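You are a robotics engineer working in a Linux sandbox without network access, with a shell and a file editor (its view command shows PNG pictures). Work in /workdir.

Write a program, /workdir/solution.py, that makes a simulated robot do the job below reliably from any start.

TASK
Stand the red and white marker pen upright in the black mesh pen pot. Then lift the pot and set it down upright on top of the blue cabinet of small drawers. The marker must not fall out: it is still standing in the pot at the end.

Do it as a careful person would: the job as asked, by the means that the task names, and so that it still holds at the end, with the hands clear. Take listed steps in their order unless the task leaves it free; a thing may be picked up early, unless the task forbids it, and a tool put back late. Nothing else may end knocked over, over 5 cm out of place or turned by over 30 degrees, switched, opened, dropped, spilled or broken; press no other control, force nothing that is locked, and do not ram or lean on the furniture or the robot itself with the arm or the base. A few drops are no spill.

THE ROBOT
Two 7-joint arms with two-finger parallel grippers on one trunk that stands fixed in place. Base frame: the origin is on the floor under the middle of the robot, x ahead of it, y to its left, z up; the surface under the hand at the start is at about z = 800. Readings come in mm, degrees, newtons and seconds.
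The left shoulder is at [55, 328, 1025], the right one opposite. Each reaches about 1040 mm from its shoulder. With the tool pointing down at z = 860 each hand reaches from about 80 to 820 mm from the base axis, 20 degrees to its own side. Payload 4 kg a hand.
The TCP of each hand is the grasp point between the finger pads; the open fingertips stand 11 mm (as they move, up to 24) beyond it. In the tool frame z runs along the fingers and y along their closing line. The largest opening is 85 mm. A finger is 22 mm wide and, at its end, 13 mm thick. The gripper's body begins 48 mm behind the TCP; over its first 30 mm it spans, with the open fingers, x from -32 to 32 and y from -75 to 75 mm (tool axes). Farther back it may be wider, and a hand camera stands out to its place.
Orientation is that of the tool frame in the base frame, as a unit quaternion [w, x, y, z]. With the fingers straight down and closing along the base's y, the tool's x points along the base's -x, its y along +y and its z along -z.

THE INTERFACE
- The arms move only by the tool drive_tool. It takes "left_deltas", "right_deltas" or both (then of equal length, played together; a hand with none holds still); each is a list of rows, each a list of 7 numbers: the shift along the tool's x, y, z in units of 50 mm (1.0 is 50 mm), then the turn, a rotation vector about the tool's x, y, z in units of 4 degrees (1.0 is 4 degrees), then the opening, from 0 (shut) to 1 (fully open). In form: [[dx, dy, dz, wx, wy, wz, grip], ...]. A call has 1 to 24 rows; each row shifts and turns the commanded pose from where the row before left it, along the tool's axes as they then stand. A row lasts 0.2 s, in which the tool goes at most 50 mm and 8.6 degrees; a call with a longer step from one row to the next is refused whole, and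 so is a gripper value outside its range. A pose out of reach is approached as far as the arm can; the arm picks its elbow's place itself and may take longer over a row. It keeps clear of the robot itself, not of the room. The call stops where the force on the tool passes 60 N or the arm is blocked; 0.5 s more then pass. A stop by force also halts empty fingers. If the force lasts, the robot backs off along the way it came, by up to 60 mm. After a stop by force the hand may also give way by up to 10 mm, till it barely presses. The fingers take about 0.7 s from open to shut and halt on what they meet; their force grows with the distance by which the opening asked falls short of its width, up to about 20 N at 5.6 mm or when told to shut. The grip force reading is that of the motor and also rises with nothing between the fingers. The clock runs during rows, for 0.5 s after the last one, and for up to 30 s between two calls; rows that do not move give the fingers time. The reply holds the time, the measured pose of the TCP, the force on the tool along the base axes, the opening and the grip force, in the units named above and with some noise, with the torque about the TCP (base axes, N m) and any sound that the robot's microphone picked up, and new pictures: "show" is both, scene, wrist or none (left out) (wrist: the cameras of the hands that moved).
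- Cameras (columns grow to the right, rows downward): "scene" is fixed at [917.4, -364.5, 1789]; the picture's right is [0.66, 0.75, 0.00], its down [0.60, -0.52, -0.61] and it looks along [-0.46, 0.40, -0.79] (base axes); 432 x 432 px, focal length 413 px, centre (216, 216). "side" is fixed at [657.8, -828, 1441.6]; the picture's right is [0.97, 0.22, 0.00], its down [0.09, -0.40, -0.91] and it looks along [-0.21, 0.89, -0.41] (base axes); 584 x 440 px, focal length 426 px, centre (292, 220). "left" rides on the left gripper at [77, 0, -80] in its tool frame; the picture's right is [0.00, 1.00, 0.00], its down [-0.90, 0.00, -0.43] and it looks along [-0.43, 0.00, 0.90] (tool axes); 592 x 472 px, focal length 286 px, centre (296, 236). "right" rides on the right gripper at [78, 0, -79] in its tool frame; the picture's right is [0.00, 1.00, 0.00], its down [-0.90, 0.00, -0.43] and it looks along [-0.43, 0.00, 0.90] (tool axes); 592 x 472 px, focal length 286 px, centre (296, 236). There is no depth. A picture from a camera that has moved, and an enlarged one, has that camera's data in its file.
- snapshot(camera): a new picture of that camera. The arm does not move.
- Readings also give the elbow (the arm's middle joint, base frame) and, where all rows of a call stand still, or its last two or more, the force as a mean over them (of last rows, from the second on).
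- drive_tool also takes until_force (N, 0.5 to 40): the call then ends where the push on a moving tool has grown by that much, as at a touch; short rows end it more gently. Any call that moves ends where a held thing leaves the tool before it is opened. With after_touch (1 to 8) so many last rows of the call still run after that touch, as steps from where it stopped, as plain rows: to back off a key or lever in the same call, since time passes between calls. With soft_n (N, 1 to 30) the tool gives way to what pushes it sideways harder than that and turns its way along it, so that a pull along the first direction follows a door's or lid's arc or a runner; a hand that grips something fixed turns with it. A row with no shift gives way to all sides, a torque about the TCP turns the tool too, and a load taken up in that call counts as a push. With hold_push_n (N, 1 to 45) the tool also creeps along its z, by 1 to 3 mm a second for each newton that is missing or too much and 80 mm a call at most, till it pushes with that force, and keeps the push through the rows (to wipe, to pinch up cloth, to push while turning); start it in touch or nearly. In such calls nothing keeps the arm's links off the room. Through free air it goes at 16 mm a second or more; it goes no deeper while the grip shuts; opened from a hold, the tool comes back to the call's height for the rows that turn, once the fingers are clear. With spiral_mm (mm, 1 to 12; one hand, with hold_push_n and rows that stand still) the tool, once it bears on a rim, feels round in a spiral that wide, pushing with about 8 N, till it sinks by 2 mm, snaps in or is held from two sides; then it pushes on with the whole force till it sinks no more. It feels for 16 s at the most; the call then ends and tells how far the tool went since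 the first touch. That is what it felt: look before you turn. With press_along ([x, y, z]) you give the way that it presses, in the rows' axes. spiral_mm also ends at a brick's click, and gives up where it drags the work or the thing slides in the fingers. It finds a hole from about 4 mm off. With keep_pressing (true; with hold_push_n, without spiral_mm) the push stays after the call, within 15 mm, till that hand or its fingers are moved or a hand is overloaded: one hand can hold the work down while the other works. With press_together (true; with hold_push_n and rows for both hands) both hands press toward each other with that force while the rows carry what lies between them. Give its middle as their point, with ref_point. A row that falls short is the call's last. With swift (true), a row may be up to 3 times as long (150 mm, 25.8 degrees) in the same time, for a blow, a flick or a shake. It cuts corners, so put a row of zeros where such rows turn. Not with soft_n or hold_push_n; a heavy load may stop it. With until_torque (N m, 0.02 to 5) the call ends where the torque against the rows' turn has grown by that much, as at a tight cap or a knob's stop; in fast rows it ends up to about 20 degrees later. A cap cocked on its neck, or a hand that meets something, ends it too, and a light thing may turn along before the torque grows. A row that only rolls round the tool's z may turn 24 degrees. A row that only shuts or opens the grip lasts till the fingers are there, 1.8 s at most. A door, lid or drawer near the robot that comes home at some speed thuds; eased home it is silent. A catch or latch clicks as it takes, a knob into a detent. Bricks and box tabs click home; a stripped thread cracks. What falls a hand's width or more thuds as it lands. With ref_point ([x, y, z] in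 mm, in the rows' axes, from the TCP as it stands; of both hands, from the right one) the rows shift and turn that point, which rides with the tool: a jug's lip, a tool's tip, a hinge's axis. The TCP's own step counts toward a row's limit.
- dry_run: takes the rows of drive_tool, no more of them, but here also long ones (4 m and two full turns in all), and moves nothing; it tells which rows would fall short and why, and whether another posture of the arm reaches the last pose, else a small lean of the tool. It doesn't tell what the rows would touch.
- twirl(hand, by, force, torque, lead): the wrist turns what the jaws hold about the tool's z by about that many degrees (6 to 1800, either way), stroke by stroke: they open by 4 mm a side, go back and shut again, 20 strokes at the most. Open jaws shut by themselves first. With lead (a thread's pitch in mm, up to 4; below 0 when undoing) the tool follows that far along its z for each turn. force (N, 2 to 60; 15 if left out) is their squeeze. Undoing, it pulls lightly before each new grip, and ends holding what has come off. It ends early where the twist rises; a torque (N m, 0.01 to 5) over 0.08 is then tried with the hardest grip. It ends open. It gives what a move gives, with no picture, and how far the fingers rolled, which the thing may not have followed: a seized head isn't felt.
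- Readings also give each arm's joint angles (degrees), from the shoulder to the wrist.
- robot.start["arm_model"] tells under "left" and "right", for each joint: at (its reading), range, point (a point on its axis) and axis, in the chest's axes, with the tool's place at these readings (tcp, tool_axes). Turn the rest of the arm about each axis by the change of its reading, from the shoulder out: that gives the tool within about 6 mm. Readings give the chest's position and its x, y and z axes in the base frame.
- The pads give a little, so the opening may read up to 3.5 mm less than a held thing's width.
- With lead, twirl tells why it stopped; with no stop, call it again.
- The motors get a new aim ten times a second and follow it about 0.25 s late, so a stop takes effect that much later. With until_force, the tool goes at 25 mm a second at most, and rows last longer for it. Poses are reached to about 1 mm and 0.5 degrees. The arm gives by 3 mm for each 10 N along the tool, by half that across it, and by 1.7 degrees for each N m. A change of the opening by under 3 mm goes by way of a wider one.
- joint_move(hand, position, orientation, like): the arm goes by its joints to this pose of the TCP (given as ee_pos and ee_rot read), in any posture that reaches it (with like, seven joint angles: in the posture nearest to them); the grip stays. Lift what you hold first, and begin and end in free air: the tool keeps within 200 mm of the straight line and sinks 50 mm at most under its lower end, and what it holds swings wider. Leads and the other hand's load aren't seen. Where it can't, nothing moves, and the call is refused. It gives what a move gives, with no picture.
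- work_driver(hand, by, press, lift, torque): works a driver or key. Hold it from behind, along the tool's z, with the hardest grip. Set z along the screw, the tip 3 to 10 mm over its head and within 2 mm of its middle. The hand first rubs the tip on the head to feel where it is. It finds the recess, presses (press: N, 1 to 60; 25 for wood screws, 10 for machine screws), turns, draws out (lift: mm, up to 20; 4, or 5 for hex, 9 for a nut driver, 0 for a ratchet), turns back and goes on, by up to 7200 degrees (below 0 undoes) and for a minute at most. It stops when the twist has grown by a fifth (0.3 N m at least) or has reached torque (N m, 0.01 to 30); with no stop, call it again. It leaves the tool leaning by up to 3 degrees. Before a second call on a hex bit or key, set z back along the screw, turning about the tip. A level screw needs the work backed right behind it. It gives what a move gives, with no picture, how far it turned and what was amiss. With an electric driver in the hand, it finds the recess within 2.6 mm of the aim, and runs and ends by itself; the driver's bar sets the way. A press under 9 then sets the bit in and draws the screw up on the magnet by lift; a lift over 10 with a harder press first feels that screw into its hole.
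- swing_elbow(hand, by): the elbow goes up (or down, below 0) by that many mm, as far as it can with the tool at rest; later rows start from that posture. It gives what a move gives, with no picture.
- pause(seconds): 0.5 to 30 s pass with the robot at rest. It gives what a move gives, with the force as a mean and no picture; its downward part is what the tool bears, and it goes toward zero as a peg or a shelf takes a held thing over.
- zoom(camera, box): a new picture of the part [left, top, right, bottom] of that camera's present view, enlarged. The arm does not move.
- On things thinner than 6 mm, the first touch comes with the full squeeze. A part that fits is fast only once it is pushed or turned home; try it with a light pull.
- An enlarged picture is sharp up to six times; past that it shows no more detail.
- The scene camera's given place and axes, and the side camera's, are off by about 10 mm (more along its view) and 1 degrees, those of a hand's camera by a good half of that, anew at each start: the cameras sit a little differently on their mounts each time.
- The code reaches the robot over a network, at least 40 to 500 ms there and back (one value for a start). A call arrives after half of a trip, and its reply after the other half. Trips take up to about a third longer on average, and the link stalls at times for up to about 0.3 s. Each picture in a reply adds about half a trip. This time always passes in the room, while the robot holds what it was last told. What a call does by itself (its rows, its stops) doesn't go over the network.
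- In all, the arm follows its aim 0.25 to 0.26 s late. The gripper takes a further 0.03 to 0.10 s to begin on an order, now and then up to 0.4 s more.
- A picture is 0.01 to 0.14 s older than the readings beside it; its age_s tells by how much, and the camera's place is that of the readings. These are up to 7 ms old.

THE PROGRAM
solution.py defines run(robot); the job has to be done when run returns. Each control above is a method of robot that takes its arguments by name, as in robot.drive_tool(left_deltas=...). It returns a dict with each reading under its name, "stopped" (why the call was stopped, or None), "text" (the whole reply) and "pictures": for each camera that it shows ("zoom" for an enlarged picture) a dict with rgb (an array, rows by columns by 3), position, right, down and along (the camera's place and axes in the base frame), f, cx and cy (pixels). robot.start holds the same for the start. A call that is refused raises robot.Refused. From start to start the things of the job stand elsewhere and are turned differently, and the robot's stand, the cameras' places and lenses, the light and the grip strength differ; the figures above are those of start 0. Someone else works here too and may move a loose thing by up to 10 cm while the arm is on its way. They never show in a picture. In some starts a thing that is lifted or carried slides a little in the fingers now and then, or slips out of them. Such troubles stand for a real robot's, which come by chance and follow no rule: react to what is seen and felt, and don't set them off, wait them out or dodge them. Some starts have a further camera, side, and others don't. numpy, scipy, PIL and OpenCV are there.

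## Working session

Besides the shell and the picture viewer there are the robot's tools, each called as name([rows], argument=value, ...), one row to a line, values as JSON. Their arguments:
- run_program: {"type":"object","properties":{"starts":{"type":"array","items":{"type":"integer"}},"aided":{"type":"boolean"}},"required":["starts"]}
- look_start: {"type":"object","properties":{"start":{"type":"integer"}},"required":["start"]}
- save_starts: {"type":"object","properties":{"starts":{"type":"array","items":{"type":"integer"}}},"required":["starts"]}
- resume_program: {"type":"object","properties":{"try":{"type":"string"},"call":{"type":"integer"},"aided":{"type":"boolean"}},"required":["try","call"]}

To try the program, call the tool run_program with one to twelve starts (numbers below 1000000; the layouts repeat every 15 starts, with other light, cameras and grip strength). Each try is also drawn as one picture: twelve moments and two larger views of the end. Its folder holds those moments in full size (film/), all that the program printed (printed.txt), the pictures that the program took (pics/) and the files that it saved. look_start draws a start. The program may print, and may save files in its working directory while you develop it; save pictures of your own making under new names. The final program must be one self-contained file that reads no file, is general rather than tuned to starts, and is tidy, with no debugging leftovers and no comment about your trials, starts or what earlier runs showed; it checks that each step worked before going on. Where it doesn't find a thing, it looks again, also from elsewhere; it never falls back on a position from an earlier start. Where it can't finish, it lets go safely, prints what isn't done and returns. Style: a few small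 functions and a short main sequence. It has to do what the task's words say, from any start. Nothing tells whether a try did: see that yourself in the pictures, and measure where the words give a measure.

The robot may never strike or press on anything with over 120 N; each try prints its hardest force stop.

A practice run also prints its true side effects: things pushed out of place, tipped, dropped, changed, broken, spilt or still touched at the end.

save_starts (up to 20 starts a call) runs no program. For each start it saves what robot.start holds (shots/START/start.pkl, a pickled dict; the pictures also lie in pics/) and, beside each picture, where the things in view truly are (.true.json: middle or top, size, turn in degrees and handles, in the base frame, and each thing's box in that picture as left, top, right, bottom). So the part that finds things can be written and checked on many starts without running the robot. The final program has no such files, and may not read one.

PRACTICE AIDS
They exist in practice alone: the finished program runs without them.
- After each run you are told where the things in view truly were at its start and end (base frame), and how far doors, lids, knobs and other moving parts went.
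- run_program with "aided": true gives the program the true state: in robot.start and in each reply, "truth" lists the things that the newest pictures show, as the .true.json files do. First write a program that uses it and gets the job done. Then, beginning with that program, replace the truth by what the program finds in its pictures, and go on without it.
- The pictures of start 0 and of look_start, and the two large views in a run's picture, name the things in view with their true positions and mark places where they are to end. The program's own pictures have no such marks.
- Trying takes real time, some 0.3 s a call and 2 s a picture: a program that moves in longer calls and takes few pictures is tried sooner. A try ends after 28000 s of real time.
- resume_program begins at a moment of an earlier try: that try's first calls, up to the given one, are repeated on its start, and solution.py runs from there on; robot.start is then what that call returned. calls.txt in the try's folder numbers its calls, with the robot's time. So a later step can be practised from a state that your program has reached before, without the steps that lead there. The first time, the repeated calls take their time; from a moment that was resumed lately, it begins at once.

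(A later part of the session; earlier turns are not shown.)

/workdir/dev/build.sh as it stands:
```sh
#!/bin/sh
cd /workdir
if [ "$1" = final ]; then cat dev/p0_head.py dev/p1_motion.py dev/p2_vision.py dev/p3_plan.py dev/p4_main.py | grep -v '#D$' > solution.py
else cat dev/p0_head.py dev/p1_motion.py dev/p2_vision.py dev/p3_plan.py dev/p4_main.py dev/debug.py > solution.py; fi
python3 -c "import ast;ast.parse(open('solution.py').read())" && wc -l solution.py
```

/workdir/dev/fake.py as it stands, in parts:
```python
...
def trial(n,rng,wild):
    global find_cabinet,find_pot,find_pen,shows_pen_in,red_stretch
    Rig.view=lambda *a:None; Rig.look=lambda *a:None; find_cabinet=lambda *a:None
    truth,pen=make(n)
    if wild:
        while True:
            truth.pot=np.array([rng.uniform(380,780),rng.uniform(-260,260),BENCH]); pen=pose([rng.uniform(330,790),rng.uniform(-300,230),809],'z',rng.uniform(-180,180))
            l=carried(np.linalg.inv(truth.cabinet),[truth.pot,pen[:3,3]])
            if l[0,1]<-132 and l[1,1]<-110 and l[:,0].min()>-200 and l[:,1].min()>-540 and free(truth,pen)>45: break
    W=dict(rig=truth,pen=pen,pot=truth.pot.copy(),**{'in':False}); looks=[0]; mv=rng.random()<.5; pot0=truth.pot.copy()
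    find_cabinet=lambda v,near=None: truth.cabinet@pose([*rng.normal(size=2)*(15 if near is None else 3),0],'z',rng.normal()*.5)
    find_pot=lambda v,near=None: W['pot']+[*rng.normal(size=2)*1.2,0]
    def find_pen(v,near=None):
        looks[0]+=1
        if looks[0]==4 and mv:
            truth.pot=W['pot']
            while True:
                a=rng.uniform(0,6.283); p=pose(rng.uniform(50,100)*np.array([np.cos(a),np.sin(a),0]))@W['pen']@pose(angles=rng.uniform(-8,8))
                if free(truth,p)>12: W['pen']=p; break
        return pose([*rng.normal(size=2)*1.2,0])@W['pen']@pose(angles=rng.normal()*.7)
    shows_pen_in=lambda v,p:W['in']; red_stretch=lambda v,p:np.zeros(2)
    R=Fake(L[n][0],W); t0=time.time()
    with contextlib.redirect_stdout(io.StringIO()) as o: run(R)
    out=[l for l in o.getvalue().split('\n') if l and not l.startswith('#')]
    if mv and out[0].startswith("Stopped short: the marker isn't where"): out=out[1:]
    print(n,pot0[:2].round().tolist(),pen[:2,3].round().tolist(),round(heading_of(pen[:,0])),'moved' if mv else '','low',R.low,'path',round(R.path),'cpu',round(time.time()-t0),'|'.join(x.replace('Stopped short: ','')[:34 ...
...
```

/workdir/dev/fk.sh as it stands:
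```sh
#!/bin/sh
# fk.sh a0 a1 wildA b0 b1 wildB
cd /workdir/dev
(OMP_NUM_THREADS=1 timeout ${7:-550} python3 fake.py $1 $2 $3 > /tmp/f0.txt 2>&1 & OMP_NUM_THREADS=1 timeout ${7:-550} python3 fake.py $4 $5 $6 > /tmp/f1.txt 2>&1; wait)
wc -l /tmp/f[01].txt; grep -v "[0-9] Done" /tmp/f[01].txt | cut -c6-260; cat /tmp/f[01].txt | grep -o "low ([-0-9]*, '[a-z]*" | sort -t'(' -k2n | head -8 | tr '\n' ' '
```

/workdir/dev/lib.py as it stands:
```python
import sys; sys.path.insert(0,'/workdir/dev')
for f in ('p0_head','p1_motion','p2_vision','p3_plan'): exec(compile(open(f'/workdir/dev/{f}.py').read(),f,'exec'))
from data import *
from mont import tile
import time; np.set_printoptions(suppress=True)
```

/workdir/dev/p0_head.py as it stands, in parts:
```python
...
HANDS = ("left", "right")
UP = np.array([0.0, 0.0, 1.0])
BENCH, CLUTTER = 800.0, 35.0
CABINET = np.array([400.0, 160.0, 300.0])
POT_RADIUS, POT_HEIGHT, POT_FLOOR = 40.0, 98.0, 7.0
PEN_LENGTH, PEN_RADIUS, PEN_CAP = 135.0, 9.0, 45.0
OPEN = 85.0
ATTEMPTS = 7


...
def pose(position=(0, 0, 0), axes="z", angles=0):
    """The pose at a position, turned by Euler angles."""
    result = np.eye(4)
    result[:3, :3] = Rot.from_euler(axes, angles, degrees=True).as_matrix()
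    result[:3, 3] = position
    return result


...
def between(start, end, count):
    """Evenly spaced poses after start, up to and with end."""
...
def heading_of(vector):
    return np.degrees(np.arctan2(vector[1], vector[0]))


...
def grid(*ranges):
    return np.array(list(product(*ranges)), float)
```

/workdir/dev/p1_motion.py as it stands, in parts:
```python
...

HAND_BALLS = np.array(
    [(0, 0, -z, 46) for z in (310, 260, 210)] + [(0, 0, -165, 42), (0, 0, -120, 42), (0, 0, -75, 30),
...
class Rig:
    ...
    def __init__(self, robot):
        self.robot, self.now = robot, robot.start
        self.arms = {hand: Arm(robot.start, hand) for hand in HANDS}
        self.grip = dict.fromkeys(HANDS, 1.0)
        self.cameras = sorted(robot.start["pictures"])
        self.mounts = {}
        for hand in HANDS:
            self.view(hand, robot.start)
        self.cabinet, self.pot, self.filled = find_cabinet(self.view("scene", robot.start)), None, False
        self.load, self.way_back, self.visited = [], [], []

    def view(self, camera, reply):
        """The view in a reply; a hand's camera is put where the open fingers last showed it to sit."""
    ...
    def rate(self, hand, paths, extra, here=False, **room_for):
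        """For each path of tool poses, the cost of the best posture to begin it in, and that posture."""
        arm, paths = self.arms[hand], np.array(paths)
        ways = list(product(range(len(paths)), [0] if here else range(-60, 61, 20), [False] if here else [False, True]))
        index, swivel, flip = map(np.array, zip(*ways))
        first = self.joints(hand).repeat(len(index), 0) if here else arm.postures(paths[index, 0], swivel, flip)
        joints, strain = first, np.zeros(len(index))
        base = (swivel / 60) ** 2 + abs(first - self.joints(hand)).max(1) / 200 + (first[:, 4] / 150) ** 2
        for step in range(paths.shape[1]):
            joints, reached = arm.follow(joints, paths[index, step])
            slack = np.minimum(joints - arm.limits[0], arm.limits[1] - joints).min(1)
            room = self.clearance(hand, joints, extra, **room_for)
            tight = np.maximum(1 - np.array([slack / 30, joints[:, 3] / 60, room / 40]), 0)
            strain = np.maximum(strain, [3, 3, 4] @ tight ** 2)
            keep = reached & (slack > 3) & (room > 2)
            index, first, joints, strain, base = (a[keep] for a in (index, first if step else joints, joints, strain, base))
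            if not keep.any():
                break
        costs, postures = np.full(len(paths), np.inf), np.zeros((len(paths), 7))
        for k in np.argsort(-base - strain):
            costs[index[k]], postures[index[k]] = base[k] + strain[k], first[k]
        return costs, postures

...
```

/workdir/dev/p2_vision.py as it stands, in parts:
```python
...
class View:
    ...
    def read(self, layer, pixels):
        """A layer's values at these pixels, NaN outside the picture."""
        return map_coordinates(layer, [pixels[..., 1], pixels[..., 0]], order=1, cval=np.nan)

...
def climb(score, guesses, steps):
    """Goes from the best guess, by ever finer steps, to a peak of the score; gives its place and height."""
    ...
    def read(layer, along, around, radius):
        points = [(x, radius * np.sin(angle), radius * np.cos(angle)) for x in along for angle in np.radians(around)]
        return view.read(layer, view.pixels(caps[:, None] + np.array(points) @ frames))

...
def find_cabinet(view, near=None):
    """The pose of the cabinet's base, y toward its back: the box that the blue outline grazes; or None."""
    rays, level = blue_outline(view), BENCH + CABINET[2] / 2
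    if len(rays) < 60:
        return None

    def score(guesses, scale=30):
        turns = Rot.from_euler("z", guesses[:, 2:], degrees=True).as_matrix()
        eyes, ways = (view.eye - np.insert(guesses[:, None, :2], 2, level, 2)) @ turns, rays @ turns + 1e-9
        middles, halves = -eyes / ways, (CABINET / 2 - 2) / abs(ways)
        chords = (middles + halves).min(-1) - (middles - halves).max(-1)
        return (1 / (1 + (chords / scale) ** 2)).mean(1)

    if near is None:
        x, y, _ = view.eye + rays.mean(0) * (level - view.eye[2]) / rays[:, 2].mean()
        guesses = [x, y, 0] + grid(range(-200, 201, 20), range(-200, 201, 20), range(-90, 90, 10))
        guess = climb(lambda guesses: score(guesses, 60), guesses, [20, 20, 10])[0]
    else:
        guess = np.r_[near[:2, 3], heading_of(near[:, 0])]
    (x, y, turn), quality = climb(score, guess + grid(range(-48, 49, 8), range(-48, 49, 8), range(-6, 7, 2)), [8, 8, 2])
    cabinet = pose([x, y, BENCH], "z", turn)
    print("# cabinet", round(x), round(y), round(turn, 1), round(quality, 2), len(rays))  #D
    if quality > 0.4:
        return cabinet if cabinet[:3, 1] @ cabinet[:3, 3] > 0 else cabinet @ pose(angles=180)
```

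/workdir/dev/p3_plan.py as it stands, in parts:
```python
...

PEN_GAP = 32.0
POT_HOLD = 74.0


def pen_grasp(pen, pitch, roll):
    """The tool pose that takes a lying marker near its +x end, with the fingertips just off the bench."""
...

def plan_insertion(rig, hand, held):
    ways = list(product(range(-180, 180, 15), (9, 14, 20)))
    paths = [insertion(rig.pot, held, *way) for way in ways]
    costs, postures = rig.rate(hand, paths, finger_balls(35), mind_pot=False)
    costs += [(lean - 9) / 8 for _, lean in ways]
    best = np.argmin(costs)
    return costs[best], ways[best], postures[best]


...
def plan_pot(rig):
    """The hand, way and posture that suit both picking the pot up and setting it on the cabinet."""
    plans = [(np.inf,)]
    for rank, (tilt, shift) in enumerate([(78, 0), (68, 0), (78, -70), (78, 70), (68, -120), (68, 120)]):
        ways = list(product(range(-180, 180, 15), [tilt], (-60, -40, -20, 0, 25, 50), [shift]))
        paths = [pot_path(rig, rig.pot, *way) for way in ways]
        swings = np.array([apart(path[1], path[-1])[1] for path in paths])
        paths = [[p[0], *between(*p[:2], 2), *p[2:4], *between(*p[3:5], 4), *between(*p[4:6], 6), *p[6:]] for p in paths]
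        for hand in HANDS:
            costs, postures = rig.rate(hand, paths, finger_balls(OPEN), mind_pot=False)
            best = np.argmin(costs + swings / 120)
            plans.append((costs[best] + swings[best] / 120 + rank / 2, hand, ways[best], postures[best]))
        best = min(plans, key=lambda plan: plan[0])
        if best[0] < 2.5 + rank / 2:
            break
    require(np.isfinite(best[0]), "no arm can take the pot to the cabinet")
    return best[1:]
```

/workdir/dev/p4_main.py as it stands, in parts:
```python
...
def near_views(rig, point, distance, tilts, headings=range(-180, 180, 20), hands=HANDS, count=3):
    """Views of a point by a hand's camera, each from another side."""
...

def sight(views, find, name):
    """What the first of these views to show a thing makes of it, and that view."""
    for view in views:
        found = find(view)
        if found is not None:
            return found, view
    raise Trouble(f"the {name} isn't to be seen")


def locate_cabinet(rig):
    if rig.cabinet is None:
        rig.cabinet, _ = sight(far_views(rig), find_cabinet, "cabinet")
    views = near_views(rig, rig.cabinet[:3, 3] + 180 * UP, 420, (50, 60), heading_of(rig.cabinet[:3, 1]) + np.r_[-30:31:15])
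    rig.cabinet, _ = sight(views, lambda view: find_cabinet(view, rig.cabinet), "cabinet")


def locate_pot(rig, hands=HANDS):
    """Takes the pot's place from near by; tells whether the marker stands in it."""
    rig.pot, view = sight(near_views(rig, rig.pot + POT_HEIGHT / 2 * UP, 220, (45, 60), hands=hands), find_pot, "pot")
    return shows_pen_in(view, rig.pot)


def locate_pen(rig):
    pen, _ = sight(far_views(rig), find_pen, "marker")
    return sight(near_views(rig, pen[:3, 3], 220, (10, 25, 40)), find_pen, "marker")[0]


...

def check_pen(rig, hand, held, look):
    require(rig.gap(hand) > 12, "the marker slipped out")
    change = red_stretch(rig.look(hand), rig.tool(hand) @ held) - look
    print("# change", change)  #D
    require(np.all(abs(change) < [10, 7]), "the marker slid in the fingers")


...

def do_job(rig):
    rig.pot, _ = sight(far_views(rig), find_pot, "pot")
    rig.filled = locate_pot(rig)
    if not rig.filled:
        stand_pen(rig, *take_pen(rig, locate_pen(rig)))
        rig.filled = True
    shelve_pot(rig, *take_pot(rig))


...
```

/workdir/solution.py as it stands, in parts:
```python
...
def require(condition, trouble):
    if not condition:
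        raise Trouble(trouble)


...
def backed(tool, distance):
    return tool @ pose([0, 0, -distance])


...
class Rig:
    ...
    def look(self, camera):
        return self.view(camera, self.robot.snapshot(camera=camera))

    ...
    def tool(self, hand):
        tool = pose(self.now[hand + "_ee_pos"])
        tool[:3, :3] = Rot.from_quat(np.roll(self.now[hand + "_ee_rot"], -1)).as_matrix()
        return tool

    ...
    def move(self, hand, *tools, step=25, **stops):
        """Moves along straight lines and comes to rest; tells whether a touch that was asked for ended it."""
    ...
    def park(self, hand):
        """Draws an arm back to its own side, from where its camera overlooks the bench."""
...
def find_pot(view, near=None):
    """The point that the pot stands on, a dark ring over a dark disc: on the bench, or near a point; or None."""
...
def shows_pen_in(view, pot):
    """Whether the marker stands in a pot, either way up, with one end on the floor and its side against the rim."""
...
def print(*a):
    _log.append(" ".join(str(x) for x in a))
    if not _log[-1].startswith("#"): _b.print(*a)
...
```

```bash
cd /workdir/dev; python3 - <<'EOF'
def sub(f,a,b):
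    s=open(f).read(); assert s.count(a)==1,(f,a); open(f,'w').write(s.replace(a,b))
sub('p0_head.py','''BENCH, CLUTTER = 800.0, 35.0
CABINET = np.array([400.0, 160.0, 300.0])
POT_RADIUS, POT_HEIGHT, POT_FLOOR = 40.0, 98.0, 7.0
PEN_LENGTH, PEN_RADIUS, PEN_CAP = 135.0, 9.0, 45.0
OPEN = 85.0
ATTEMPTS = 7
''','''BENCH, CLUTTER = 800.0, 35.0                 # the bench's height, and room left for what lies on it
CABINET = np.array([400.0, 160.0, 300.0])    # width, depth and height
POT_RADIUS, POT_HEIGHT, POT_FLOOR = 40.0, 98.0, 7.0
POT_HOLD = 74.0                              # how high up the pot is held
PEN_LENGTH, PEN_RADIUS = 135.0, 9.0
PEN_CAP = 45.0                               # from the marker's middle to its cap's middle
OPEN, PEN_GAP = 85.0, 32.0                   # the fingers' gap: at its widest, and to take the marker
ATTEMPTS = 7
''')
sub('p3_plan.py','''PEN_GAP = 32.0
POT_HOLD = 74.0


''','')
sub('p1_motion.py','''HAND_BALLS = np.array(''','''# Balls that cover the wrist, the gripper and its camera: x, y, z in the tool's frame, and radius.
HAND_BALLS = np.array(''')
sub('p1_motion.py','''        self.mounts = {}
        for hand in HANDS:
            self.view(hand, robot.start)
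        self.cabinet, self.pot, self.filled = find_cabinet(self.view("scene", robot.start)), None, False
        self.load, self.way_back, self.visited = [], [], []
''','''        self.mounts = {}      # where each hand's camera sits
        self.load = []        # balls that cover a held marker
        self.way_back = []    # the postures and poses that lead a held thing back to its place
        self.visited = []     # poses that were looked from, or where the fingers met something
        self.pot, self.filled = None, False
        self.cabinet = find_cabinet(self.view("scene", robot.start))
        for hand in HANDS:
            self.view(hand, robot.start)
''')
sub('p1_motion.py','''        swivel_placeholder''','') if False else None
sub('p1_motion.py','''        ways = list(product(range(len(paths)), [0] if here else range(-60, 61, 20), [False] if here else [False, True]))
        index, swivel, flip = map(np.array, zip(*ways))
''','''        elbows_and_wrists = ([0], [False]) if here else (range(-60, 61, 20), [False, True])
        index, swivel, flip = map(np.array, zip(*product(range(len(paths)), *elbows_and_wrists)))
''')
sub('p1_motion.py','''            keep = reached & (slack > 3) & (room > 2)
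            index, first, joints, strain, base = (a[keep] for a in (index, first if step else joints, joints, strain, base))
''','''            keep, first = reached & (slack > 3) & (room > 2), first if step else joints
            index, first, joints, strain, base = (values[keep] for values in (index, first, joints, strain, base))
''')
sub('p2_vision.py','''    (x, y, turn), quality = climb(score, guess + grid(range(-48, 49, 8), range(-48, 49, 8), range(-6, 7, 2)), [8, 8, 2])
''','''    guesses = guess + grid(range(-48, 49, 8), range(-48, 49, 8), range(-6, 7, 2))
    (x, y, turn), quality = climb(score, guesses, [8, 8, 2])
''')
sub('p2_vision.py','''    if quality > 0.4:
        return cabinet if cabinet[:3, 1] @ cabinet[:3, 3] > 0 else cabinet @ pose(angles=180)
''','''    if quality < 0.4:
        return None
    return cabinet if cabinet[:3, 1] @ cabinet[:3, 3] > 0 else cabinet @ pose(angles=180)
''')
sub('p3_plan.py','''def plan_insertion(rig, hand, held):
''','''def plan_insertion(rig, hand, held):
    """The cost, heading and lean, and posture of the best way to stand a held marker in the pot."""
''')
sub('p3_plan.py','''        paths = [[p[0], *between(*p[:2], 2), *p[2:4], *between(*p[3:5], 4), *between(*p[4:6], 6), *p[6:]] for p in paths]
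''','''        paths = [[p[0], *between(*p[:2], 2), *p[2:4], *between(*p[3:5], 4), *between(*p[4:6], 6), *p[6:]]
                 for p in paths]
''')
sub('p4_main.py','''    views = near_views(rig, rig.cabinet[:3, 3] + 180 * UP, 420, (50, 60), heading_of(rig.cabinet[:3, 1]) + np.r_[-30:31:15])
''','''    headings = heading_of(rig.cabinet[:3, 1]) + np.arange(-30, 31, 15)
    views = near_views(rig, rig.cabinet[:3, 3] + 180 * UP, 420, (50, 60), headings)
''')
sub('p4_main.py','''def locate_cabinet(rig):
''','''def locate_cabinet(rig):
    """Takes the cabinet's pose from in front of it."""
''')
sub('p4_main.py','''def locate_pen(rig):
''','''def locate_pen(rig):
    """The marker's pose: sought from afar, and then taken from near by."""
''')
sub('p4_main.py','''def check_pen(rig, hand, held, look):
''','''def check_pen(rig, hand, held, look):
    """Makes sure that the marker sits in the fingers as it did."""
''')
sub('p4_main.py','''def do_job(rig):
''','''# ---------------------------------------------------------------- the job

def do_job(rig):
    """Goes on from whatever state the things are in."""
''')
EOF
./build.sh final; cd ..; awk 'length>120{print FILENAME": "FNR": "length}' solution.py; python3 -m pyflakes solution.py 2>&1 | head; python3 -m pycodestyle --max-line-length=120 solution.py 2>&1 | head; grep -n "print\|open(\|truth\|#D" solution.py; python3 - <<'EOF'
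import ast,re
s=open('/workdir/solution.py').read(); t=ast.parse(s)
names=[n.name for n in ast.walk(t) if isinstance(n,(ast.FunctionDef,ast.ClassDef))]+[x.id for n in t.body if isinstance(n,ast.Assign) for x in ast.walk(n.targets[0]) if isinstance(x,ast.Name)]
print([n for n in names if len(re.findall(r'\b'+n+r'\b',s))<2], len(names))
EOF
sed -n '/^def take_pen/,$p' solution.py
```

```text
805 solution.py
python3.13: No module named pyflakes
python3.13: No module named pycodestyle
793:        print(f"Stopped short: {trouble}.")
803:            print("Not done:", "the pot isn't on the cabinet" + ("." if rig.filled else ", nor the marker in it."))
805:    print("Done: the pot stands on the cabinet with the marker in it.")
['run'] 104
def take_pen(rig, pen):
    """Picks the marker up by one end; gives the hand, the marker's pose in it and how it looks there."""
    hand, (pitch, end, roll), posture = plan_pen(rig, pen)
    rig.travel(hand, posture)
    for leeway, distance in ((20, 50), (8, 0)):
        expected, pen = pen, find_pen(rig.look(hand))
        require(pen is not None and max(apart(pen, expected)) < leeway, "the marker isn't where it was")
        grasp = pen_grasp(pen @ pose(angles=end), pitch, roll)
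        approach(rig, hand, backed(grasp, distance), PEN_GAP, 4)
    rig.set_gap(hand, 0)
    require(12 < rig.gap(hand) < 26, "the marker isn't between the fingers")
    pen = pen @ pose(angles=end)
    held, look = np.linalg.inv(rig.tool(hand)) @ pen, red_stretch(rig.look(hand), pen)
    require(-8 < look[0] + look[1] / 2 - PEN_LENGTH / 2 < 18, "the fingers aren't at the marker's end")
    rig.load, rig.way_back = pen_balls(held), [posture, grasp]
    rig.move(hand, backed(grasp, 110))
    check_pen(rig, hand, held, look)
    return hand, held, look


def check_pen(rig, hand, held, look):
    """Makes sure that the marker sits in the fingers as it did."""
    require(rig.gap(hand) > 12, "the marker slipped out")
    change = red_stretch(rig.look(hand), rig.tool(hand) @ held) - look
    require(np.all(abs(change) < [10, 7]), "the marker slid in the fingers")


def stand_pen(rig, hand, held, look):
    """Lowers the marker into the pot till it touches the floor, and lets go."""
    locate_pot(rig, [hand])
    cost, way, posture = plan_insertion(rig, hand, held)
    require(np.isfinite(cost), "the pot is out of reach")
    rig.travel(hand, posture)
    check_pen(rig, hand, held, look)
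    above, _, standing, drawn_back = insertion(rig.pot, held, *way)
    rig.move(hand, above)
    rig.way_back.insert(0, above)
    require(not rig.move(hand, raised(standing, 18), step=5, until_force=4), "the marker missed the pot's mouth")
    require(rig.move(hand, raised(standing, -15), step=1.5, until_force=3), "the marker found no floor")
    rig.release(hand, 35)
    rig.move(hand, drawn_back)
    rig.set_gap(hand, OPEN)
    require(shows_pen_in(rig.look(hand), rig.pot), "the marker isn't in the pot")
    rig.park(hand)


def take_pot(rig):
    """Closes a hand round the pot; gives the hand and its way on to the cabinet."""
    hand, way, posture = plan_pot(rig)
    rig.travel(hand, posture)
    for leeway, distance in ((25, 70), (10, 35), (6, 0)):
        pot = find_pot(rig.look(hand), rig.pot)
        require(pot is not None and np.linalg.norm(pot - rig.pot) < leeway, "the pot isn't where it was")
        rig.pot = pot
        _, grasp, *path = pot_path(rig, pot, *way)
        approach(rig, hand, backed(grasp, distance), OPEN, 5)
    rig.set_gap(hand, 0)
    require(72 < rig.gap(hand) < 83, "the pot isn't between the fingers")
    return hand, path


def shelve_pot(rig, hand, path):
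    """Carries the pot up and over, lowers it till it touches the cabinet, and lets go."""
    *stops, place, _ = path
    held = np.linalg.inv(rig.tool(hand)) @ pose(rig.pot)
    for stop in stops:
        rig.way_back.insert(0, rig.tool(hand))
        rig.move(hand, stop, step=15)
        require(rig.gap(hand) > 72, "the pot slipped out")
    rig.way_back.insert(0, rig.tool(hand))
    require(rig.move(hand, raised(place, -12), step=1.5, until_force=4), "the pot found no support")
    rig.release(hand, OPEN)
    rig.pot = (place @ held)[:3, 3]
    rig.move(hand, backed(rig.tool(hand), 90), step=12)
    view = rig.look(hand)
    rig.park(hand)
    views = chain([view], near_views(rig, rig.pot + POT_HEIGHT / 2 * UP, 220, (45, 60)))
    rig.pot, view = sight(views, lambda view: find_pot(view, rig.pot), "pot on the cabinet")
    require(shows_pen_in(view, rig.pot), "the marker isn't in the pot any more")


def put_back(rig, hand):
    """Takes what a hand holds back along the way it came, and sets it down."""
    while len(rig.way_back) > 1:
        if rig.way_back[0].ndim == 1:
            rig.travel(hand, rig.way_back[0])
        else:
            rig.move(hand, rig.way_back[0], step=15)
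        del rig.way_back[0]
    rig.move(hand, raised(rig.way_back[0], -1), step=3, until_force=4)


def let_go(rig):
    """Puts back what is held, draws the hands clear and parks them."""
    for hand in sorted(HANDS, key=rig.grip.get):
        rig.move(hand)
        if rig.way_back and rig.gap(hand) > 10:
            put_back(rig, hand)
        rig.release(hand, np.clip(rig.gap(hand) + 8, PEN_GAP, OPEN))
        if rig.tool(hand)[2, 3] < BENCH + 200:
            ways = [[backed(rig.tool(hand), distance)] for distance in (90, 60, 30)]
            clear = np.isfinite(rig.rate(hand, ways, [], mind_pot=False, here=True)[0])
            rig.move(hand, *(ways[clear.argmax()] if clear.any() else []), step=12)
        rig.set_gap(hand, OPEN)
        rig.park(hand)


# ---------------------------------------------------------------- the job

def do_job(rig):
    """Goes on from whatever state the things are in."""
    rig.pot, _ = sight(far_views(rig), find_pot, "pot")
    rig.filled = locate_pot(rig)
    if not rig.filled:
        stand_pen(rig, *take_pen(rig, locate_pen(rig)))
        rig.filled = True
    shelve_pot(rig, *take_pot(rig))


def attempt(rig, *steps):
    """Runs steps till one doesn't work; tells whether all did."""
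    try:
        for step in steps:
            step(rig)
    except (Trouble, rig.robot.Refused) as trouble:
        print(f"Stopped short: {trouble}.")
        return False
    return True


def run(robot):
    rig = Rig(robot)
    for step in (locate_cabinet, do_job):
        if not any(attempt(rig, let_go, step) for _ in range(ATTEMPTS)):
            attempt(rig, let_go)
            print("Not done:", "the pot isn't on the cabinet" + ("." if rig.filled else ", nor the marker in it."))
            return
    print("Done: the pot stands on the cabinet with the marker in it.")
```

```bash
cd /workdir/dev; python3 - <<'EOF'
def sub(f,a,b):
    s=open(f).read(); assert s.count(a)==1,(f,a); open(f,'w').write(s.replace(a,b))
sub('p4_main.py','''    rig.move(hand, backed(rig.tool(hand), 90), step=12)
    view = rig.look(hand)
    rig.park(hand)
    views = chain([view], near_views(rig, rig.pot + POT_HEIGHT / 2 * UP, 220, (45, 60)))
    rig.pot, view = sight(views, lambda view: find_pot(view, rig.pot), "pot on the cabinet")
    require(shows_pen_in(view, rig.pot), "the marker isn't in the pot any more")
''','''    rig.move(hand, backed(rig.tool(hand), 90), step=12)
    check_shelved(rig, hand)


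def check_shelved(rig, hand):
    """Parks the hand, and makes sure that the pot stands where it was left with the marker in it."""
    def find(view):
        pot = find_pot(view, rig.pot)
        return pot if pot is not None and shows_pen_in(view, pot) else None

    view = rig.look(hand)
    rig.park(hand)
    sight(chain([view], pot_views(rig)), find, "pot with the marker on the cabinet")
''')
sub('p4_main.py','''def sight(views, find, name):''','''def pot_views(rig, hands=HANDS):
    return near_views(rig, rig.pot + POT_HEIGHT / 2 * UP, 220, (45, 60), hands=hands)


def sight(views, find, name):''')
sub('p4_main.py','''sight(near_views(rig, rig.pot + POT_HEIGHT / 2 * UP, 220, (45, 60), hands=hands), find_pot, "pot")''','''sight(pot_views(rig, hands), find_pot, "pot")''')
sub('p4_main.py','''"""Goes on from whatever state the things are in."""''','''"""Finds the things on the bench afresh, and does what is still to do."""''')
sub('p4_main.py','''            print("Not done:", "the pot isn't on the cabinet" + ("." if rig.filled else ", nor the marker in it."))
''','''            print("Not done:", "the pot with the marker in it isn't seen on the cabinet." if rig.filled
                  else "the marker isn't in the pot, nor the pot on the cabinet.")
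''')
EOF
./build.sh final; awk 'length>120{print FILENAME": "FNR": "length}' ../solution.py; sh fk.sh 300 315 0 400 415 1; md5sum ../solution.py
```

```text
817 solution.py
  14 /tmp/f0.txt
  14 /tmp/f1.txt
  28 total
f0.txt:0 [617.0, 53.0] [353.0, -218.0] 159  low (40, 'joint', 55) path 3662 cpu 33 the fingers aren't at the marker's|the fingers aren't at the marker's|the fingers aren't at the marker's|the fingers aren't at the marker's|the fingers aren't at the marker
f0.txt:1 [451.0, 147.0] [639.0, -98.0] 116 moved low (43, 'joint', 184) path 3888 cpu 34 the fingers aren't at the marker's|the fingers aren't at the marker's|the fingers aren't at the marker's|the fingers aren't at the marker's|the fingers aren't at the 
f0.txt:2 [579.0, -45.0] [610.0, -196.0] 133  low (17, 'joint', 79) path 3591 cpu 54 the fingers aren't at the marker's|the fingers aren't at the marker's|the fingers aren't at the marker's|the fingers aren't at the marker's|the fingers aren't at the marke
f0.txt:3 [669.0, -71.0] [636.0, -240.0] 142 moved low (46, 'line', 213) path 3421 cpu 43 the fingers aren't at the marker's|the fingers aren't at the marker's|the fingers aren't at the marker's|the fingers aren't at the marker's|the fingers aren't at the 
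f0.txt:4 [543.0, 204.0] [549.0, -90.0] 164  low (33, 'joint', 202) path 3968 cpu 52 the fingers aren't at the marker's|the fingers aren't at the marker's|the fingers aren't at the marker's|the fingers aren't at the marker's|the fingers aren't at the marke
f0.txt:5 [650.0, -62.0] [757.0, -165.0] 37  low (32, 'joint', 92) path 3204 cpu 28 the fingers aren't at the marker's|the fingers aren't at the marker's|the fingers aren't at the marker's|the fingers aren't at the marker's|the fingers aren't at the marker
f0.txt:6 [482.0, 208.0] [387.0, -23.0] -12 moved low (33, 'joint', 150) path 3454 cpu 43 the fingers aren't at the marker's|the fingers aren't at the marker's|the fingers aren't at the marker's|the fingers aren't at the marker's|the fingers aren't at the 
f0.txt:7 [561.0, 132.0] [701.0, 19.0] 96  low (25, 'joint', 153) path 4593 cpu 46 the fingers aren't at the marker's|the fingers aren't at the marker's|the fingers aren't at the marker's|the fingers aren't at the marker's|the fingers aren't at the marker'
f0.txt:8 [721.0, 66.0] [451.0, -54.0] 128  low (21, 'joint', 126) path 3631 cpu 45 the fingers aren't at the marker's|the fingers aren't at the marker's|the fingers aren't at the marker's|the fingers aren't at the marker's|the fingers aren't at the marker
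f0.txt:9 [655.0, 117.0] [725.0, -226.0] -142 moved low (46, 'line', 241) path 4390 cpu 34 the fingers aren't at the marker's|the fingers aren't at the marker's|the fingers aren't at the marker's|the fingers aren't at the marker's|the fingers aren't at the
f0.txt:10 [445.0, -1.0] [709.0, -206.0] 145  low (37, 'joint', 120) path 3823 cpu 26 the fingers aren't at the marker's|the fingers aren't at the marker's|the fingers aren't at the marker's|the fingers aren't at the marker's|the fingers aren't at the mark
f0.txt:11 [689.0, 117.0] [615.0, -102.0] 36 moved low (38, 'joint', 138) path 3174 cpu 30 the fingers aren't at the marker's|the fingers aren't at the marker's|the fingers aren't at the marker's|the fingers aren't at the marker's|the fingers aren't at the
f0.txt:12 [440.0, -6.0] [616.0, -284.0] -62  low (32, 'joint', 122) path 4245 cpu 27 the fingers aren't at the marker's|the fingers aren't at the marker's|the fingers aren't at the marker's|the fingers aren't at the marker's|the fingers aren't at the mark
f0.txt:13 [751.0, 122.0] [741.0, -211.0] -131  low (46, 'line', 239) path 4185 cpu 26 the fingers aren't at the marker's|the fingers aren't at the marker's|the fingers aren't at the marker's|the fingers aren't at the marker's|the fingers aren't at the mar
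f1.txt:10 [460.0, 58.0] [780.0, -98.0] -60 moved low (44, 'joint', 116) path 4264 cpu 30 the fingers aren't at the marker's|the fingers aren't at the marker's|the fingers aren't at the marker's|the fingers aren't at the marker's|the fingers aren't at the 
f1.txt:11 [617.0, 172.0] [714.0, -14.0] -90  low (42, 'joint', 174) path 3994 cpu 34 the fingers aren't at the marker's|the fingers aren't at the marker's|the fingers aren't at the marker's|the fingers aren't at the marker's|the fingers aren't at the mark
f1.txt:12 [486.0, 192.0] [441.0, -133.0] 132 moved low (35, 'joint', 114) path 3525 cpu 70 the fingers aren't at the marker's|the fingers aren't at the marker's|the fingers aren't at the marker's|the fingers aren't at the marker's|the fingers aren't at th
f1.txt:13 [506.0, 241.0] [733.0, -296.0] -81  low (43, 'joint', 82) path 3911 cpu 34 the fingers aren't at the marker's|the fingers aren't at the marker's|the fingers aren't at the marker's|the fingers aren't at the marker's|the fingers aren't at the mark
f1.txt:14 [458.0, 206.0] [719.0, 7.0] -175 moved low (29, 'joint', 185) path 3920 cpu 31 the fingers aren't at the marker's|the fingers aren't at the marker's|the fingers aren't at the marker's|the fingers aren't at the marker's|the fingers aren't at the 
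f1.txt:0 [714.0, -225.0] [500.0, -217.0] -109  low (22, 'joint', 27) path 4073 cpu 46 the fingers aren't at the marker's|the fingers aren't at the marker's|the fingers aren't at the marker's|the fingers aren't at the marker's|the fingers aren't at the mar
f1.txt:1 [670.0, 258.0] [743.0, 46.0] -34  low (15, 'joint', 174) path 3197 cpu 36 the fingers aren't at the marker's|the fingers aren't at the marker's|the fingers aren't at the marker's|the fingers aren't at the marker's|the fingers aren't at the marker
f1.txt:2 [444.0, -127.0] [782.0, -37.0] -154 moved low (36, 'joint', 102) path 5380 cpu 29 the fingers aren't at the marker's|the fingers aren't at the marker's|the fingers aren't at the marker's|the fingers aren't at the marker's|the fingers aren't at th
f1.txt:3 [598.0, -123.0] [709.0, -187.0] -152 moved low (46, 'line', 239) path 4878 cpu 29 the fingers aren't at the marker's|the fingers aren't at the marker's|the fingers aren't at the marker's|the fingers aren't at the marker's|the fingers aren't at th
f1.txt:4 [570.0, -114.0] [430.0, 113.0] 4 moved low (46, 'line', 227) path 3447 cpu 43 the fingers aren't at the marker's|the fingers aren't at the marker's|the fingers aren't at the marker's|the fingers aren't at the marker's|the fingers aren't at the ma
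f1.txt:5 [606.0, 154.0] [598.0, -216.0] -139 moved low (21, 'joint', 200) path 4799 cpu 41 the fingers aren't at the marker's|the fingers aren't at the marker's|the fingers aren't at the marker's|the fingers aren't at the marker's|the fingers aren't at th
f1.txt:6 [601.0, 72.0] [361.0, 84.0] -174  low (46, 'line', 217) path 3114 cpu 36 the fingers aren't at the marker's|the fingers aren't at the marker's|the fingers aren't at the marker's|the fingers aren't at the marker's|the fingers aren't at the marker'
f1.txt:7 [758.0, 69.0] [344.0, 104.0] -86  low (24, 'joint', 26) path 3073 cpu 34 the fingers aren't at the marker's|the fingers aren't at the marker's|the fingers aren't at the marker's|the fingers aren't at the marker's|the fingers aren't at the marker'
f1.txt:8 [778.0, 95.0] [506.0, 172.0] -82  low (44, 'joint', 122) path 2943 cpu 41 the fingers aren't at the marker's|the fingers aren't at the marker's|the fingers aren't at the marker's|the fingers aren't at the marker's|the fingers aren't at the marker
low (15, 'joint low (17, 'joint low (21, 'joint low (21, 'joint low (22, 'joint low (24, 'joint low (25, 'joint low (29, 'joint 26fa3afaf87dc19f691fe4fd5696549c  ../solution.py
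```

```bash
cd /workdir/dev; sed -i 's/red_stretch=lambda v,p:np.zeros(2)/red_stretch=lambda v,p:np.array([40.,68.])/' fake.py; sh fk.sh 300 315 0 400 415 1 | cut -c1-200
```

```text
  15 /tmp/f0.txt
  15 /tmp/f1.txt
  30 total
low (18, 'joint low (18, 'joint low (20, 'joint low (20, 'joint low (21, 'joint low (22, 'joint low (22, 'joint low (22, 'joint 
```

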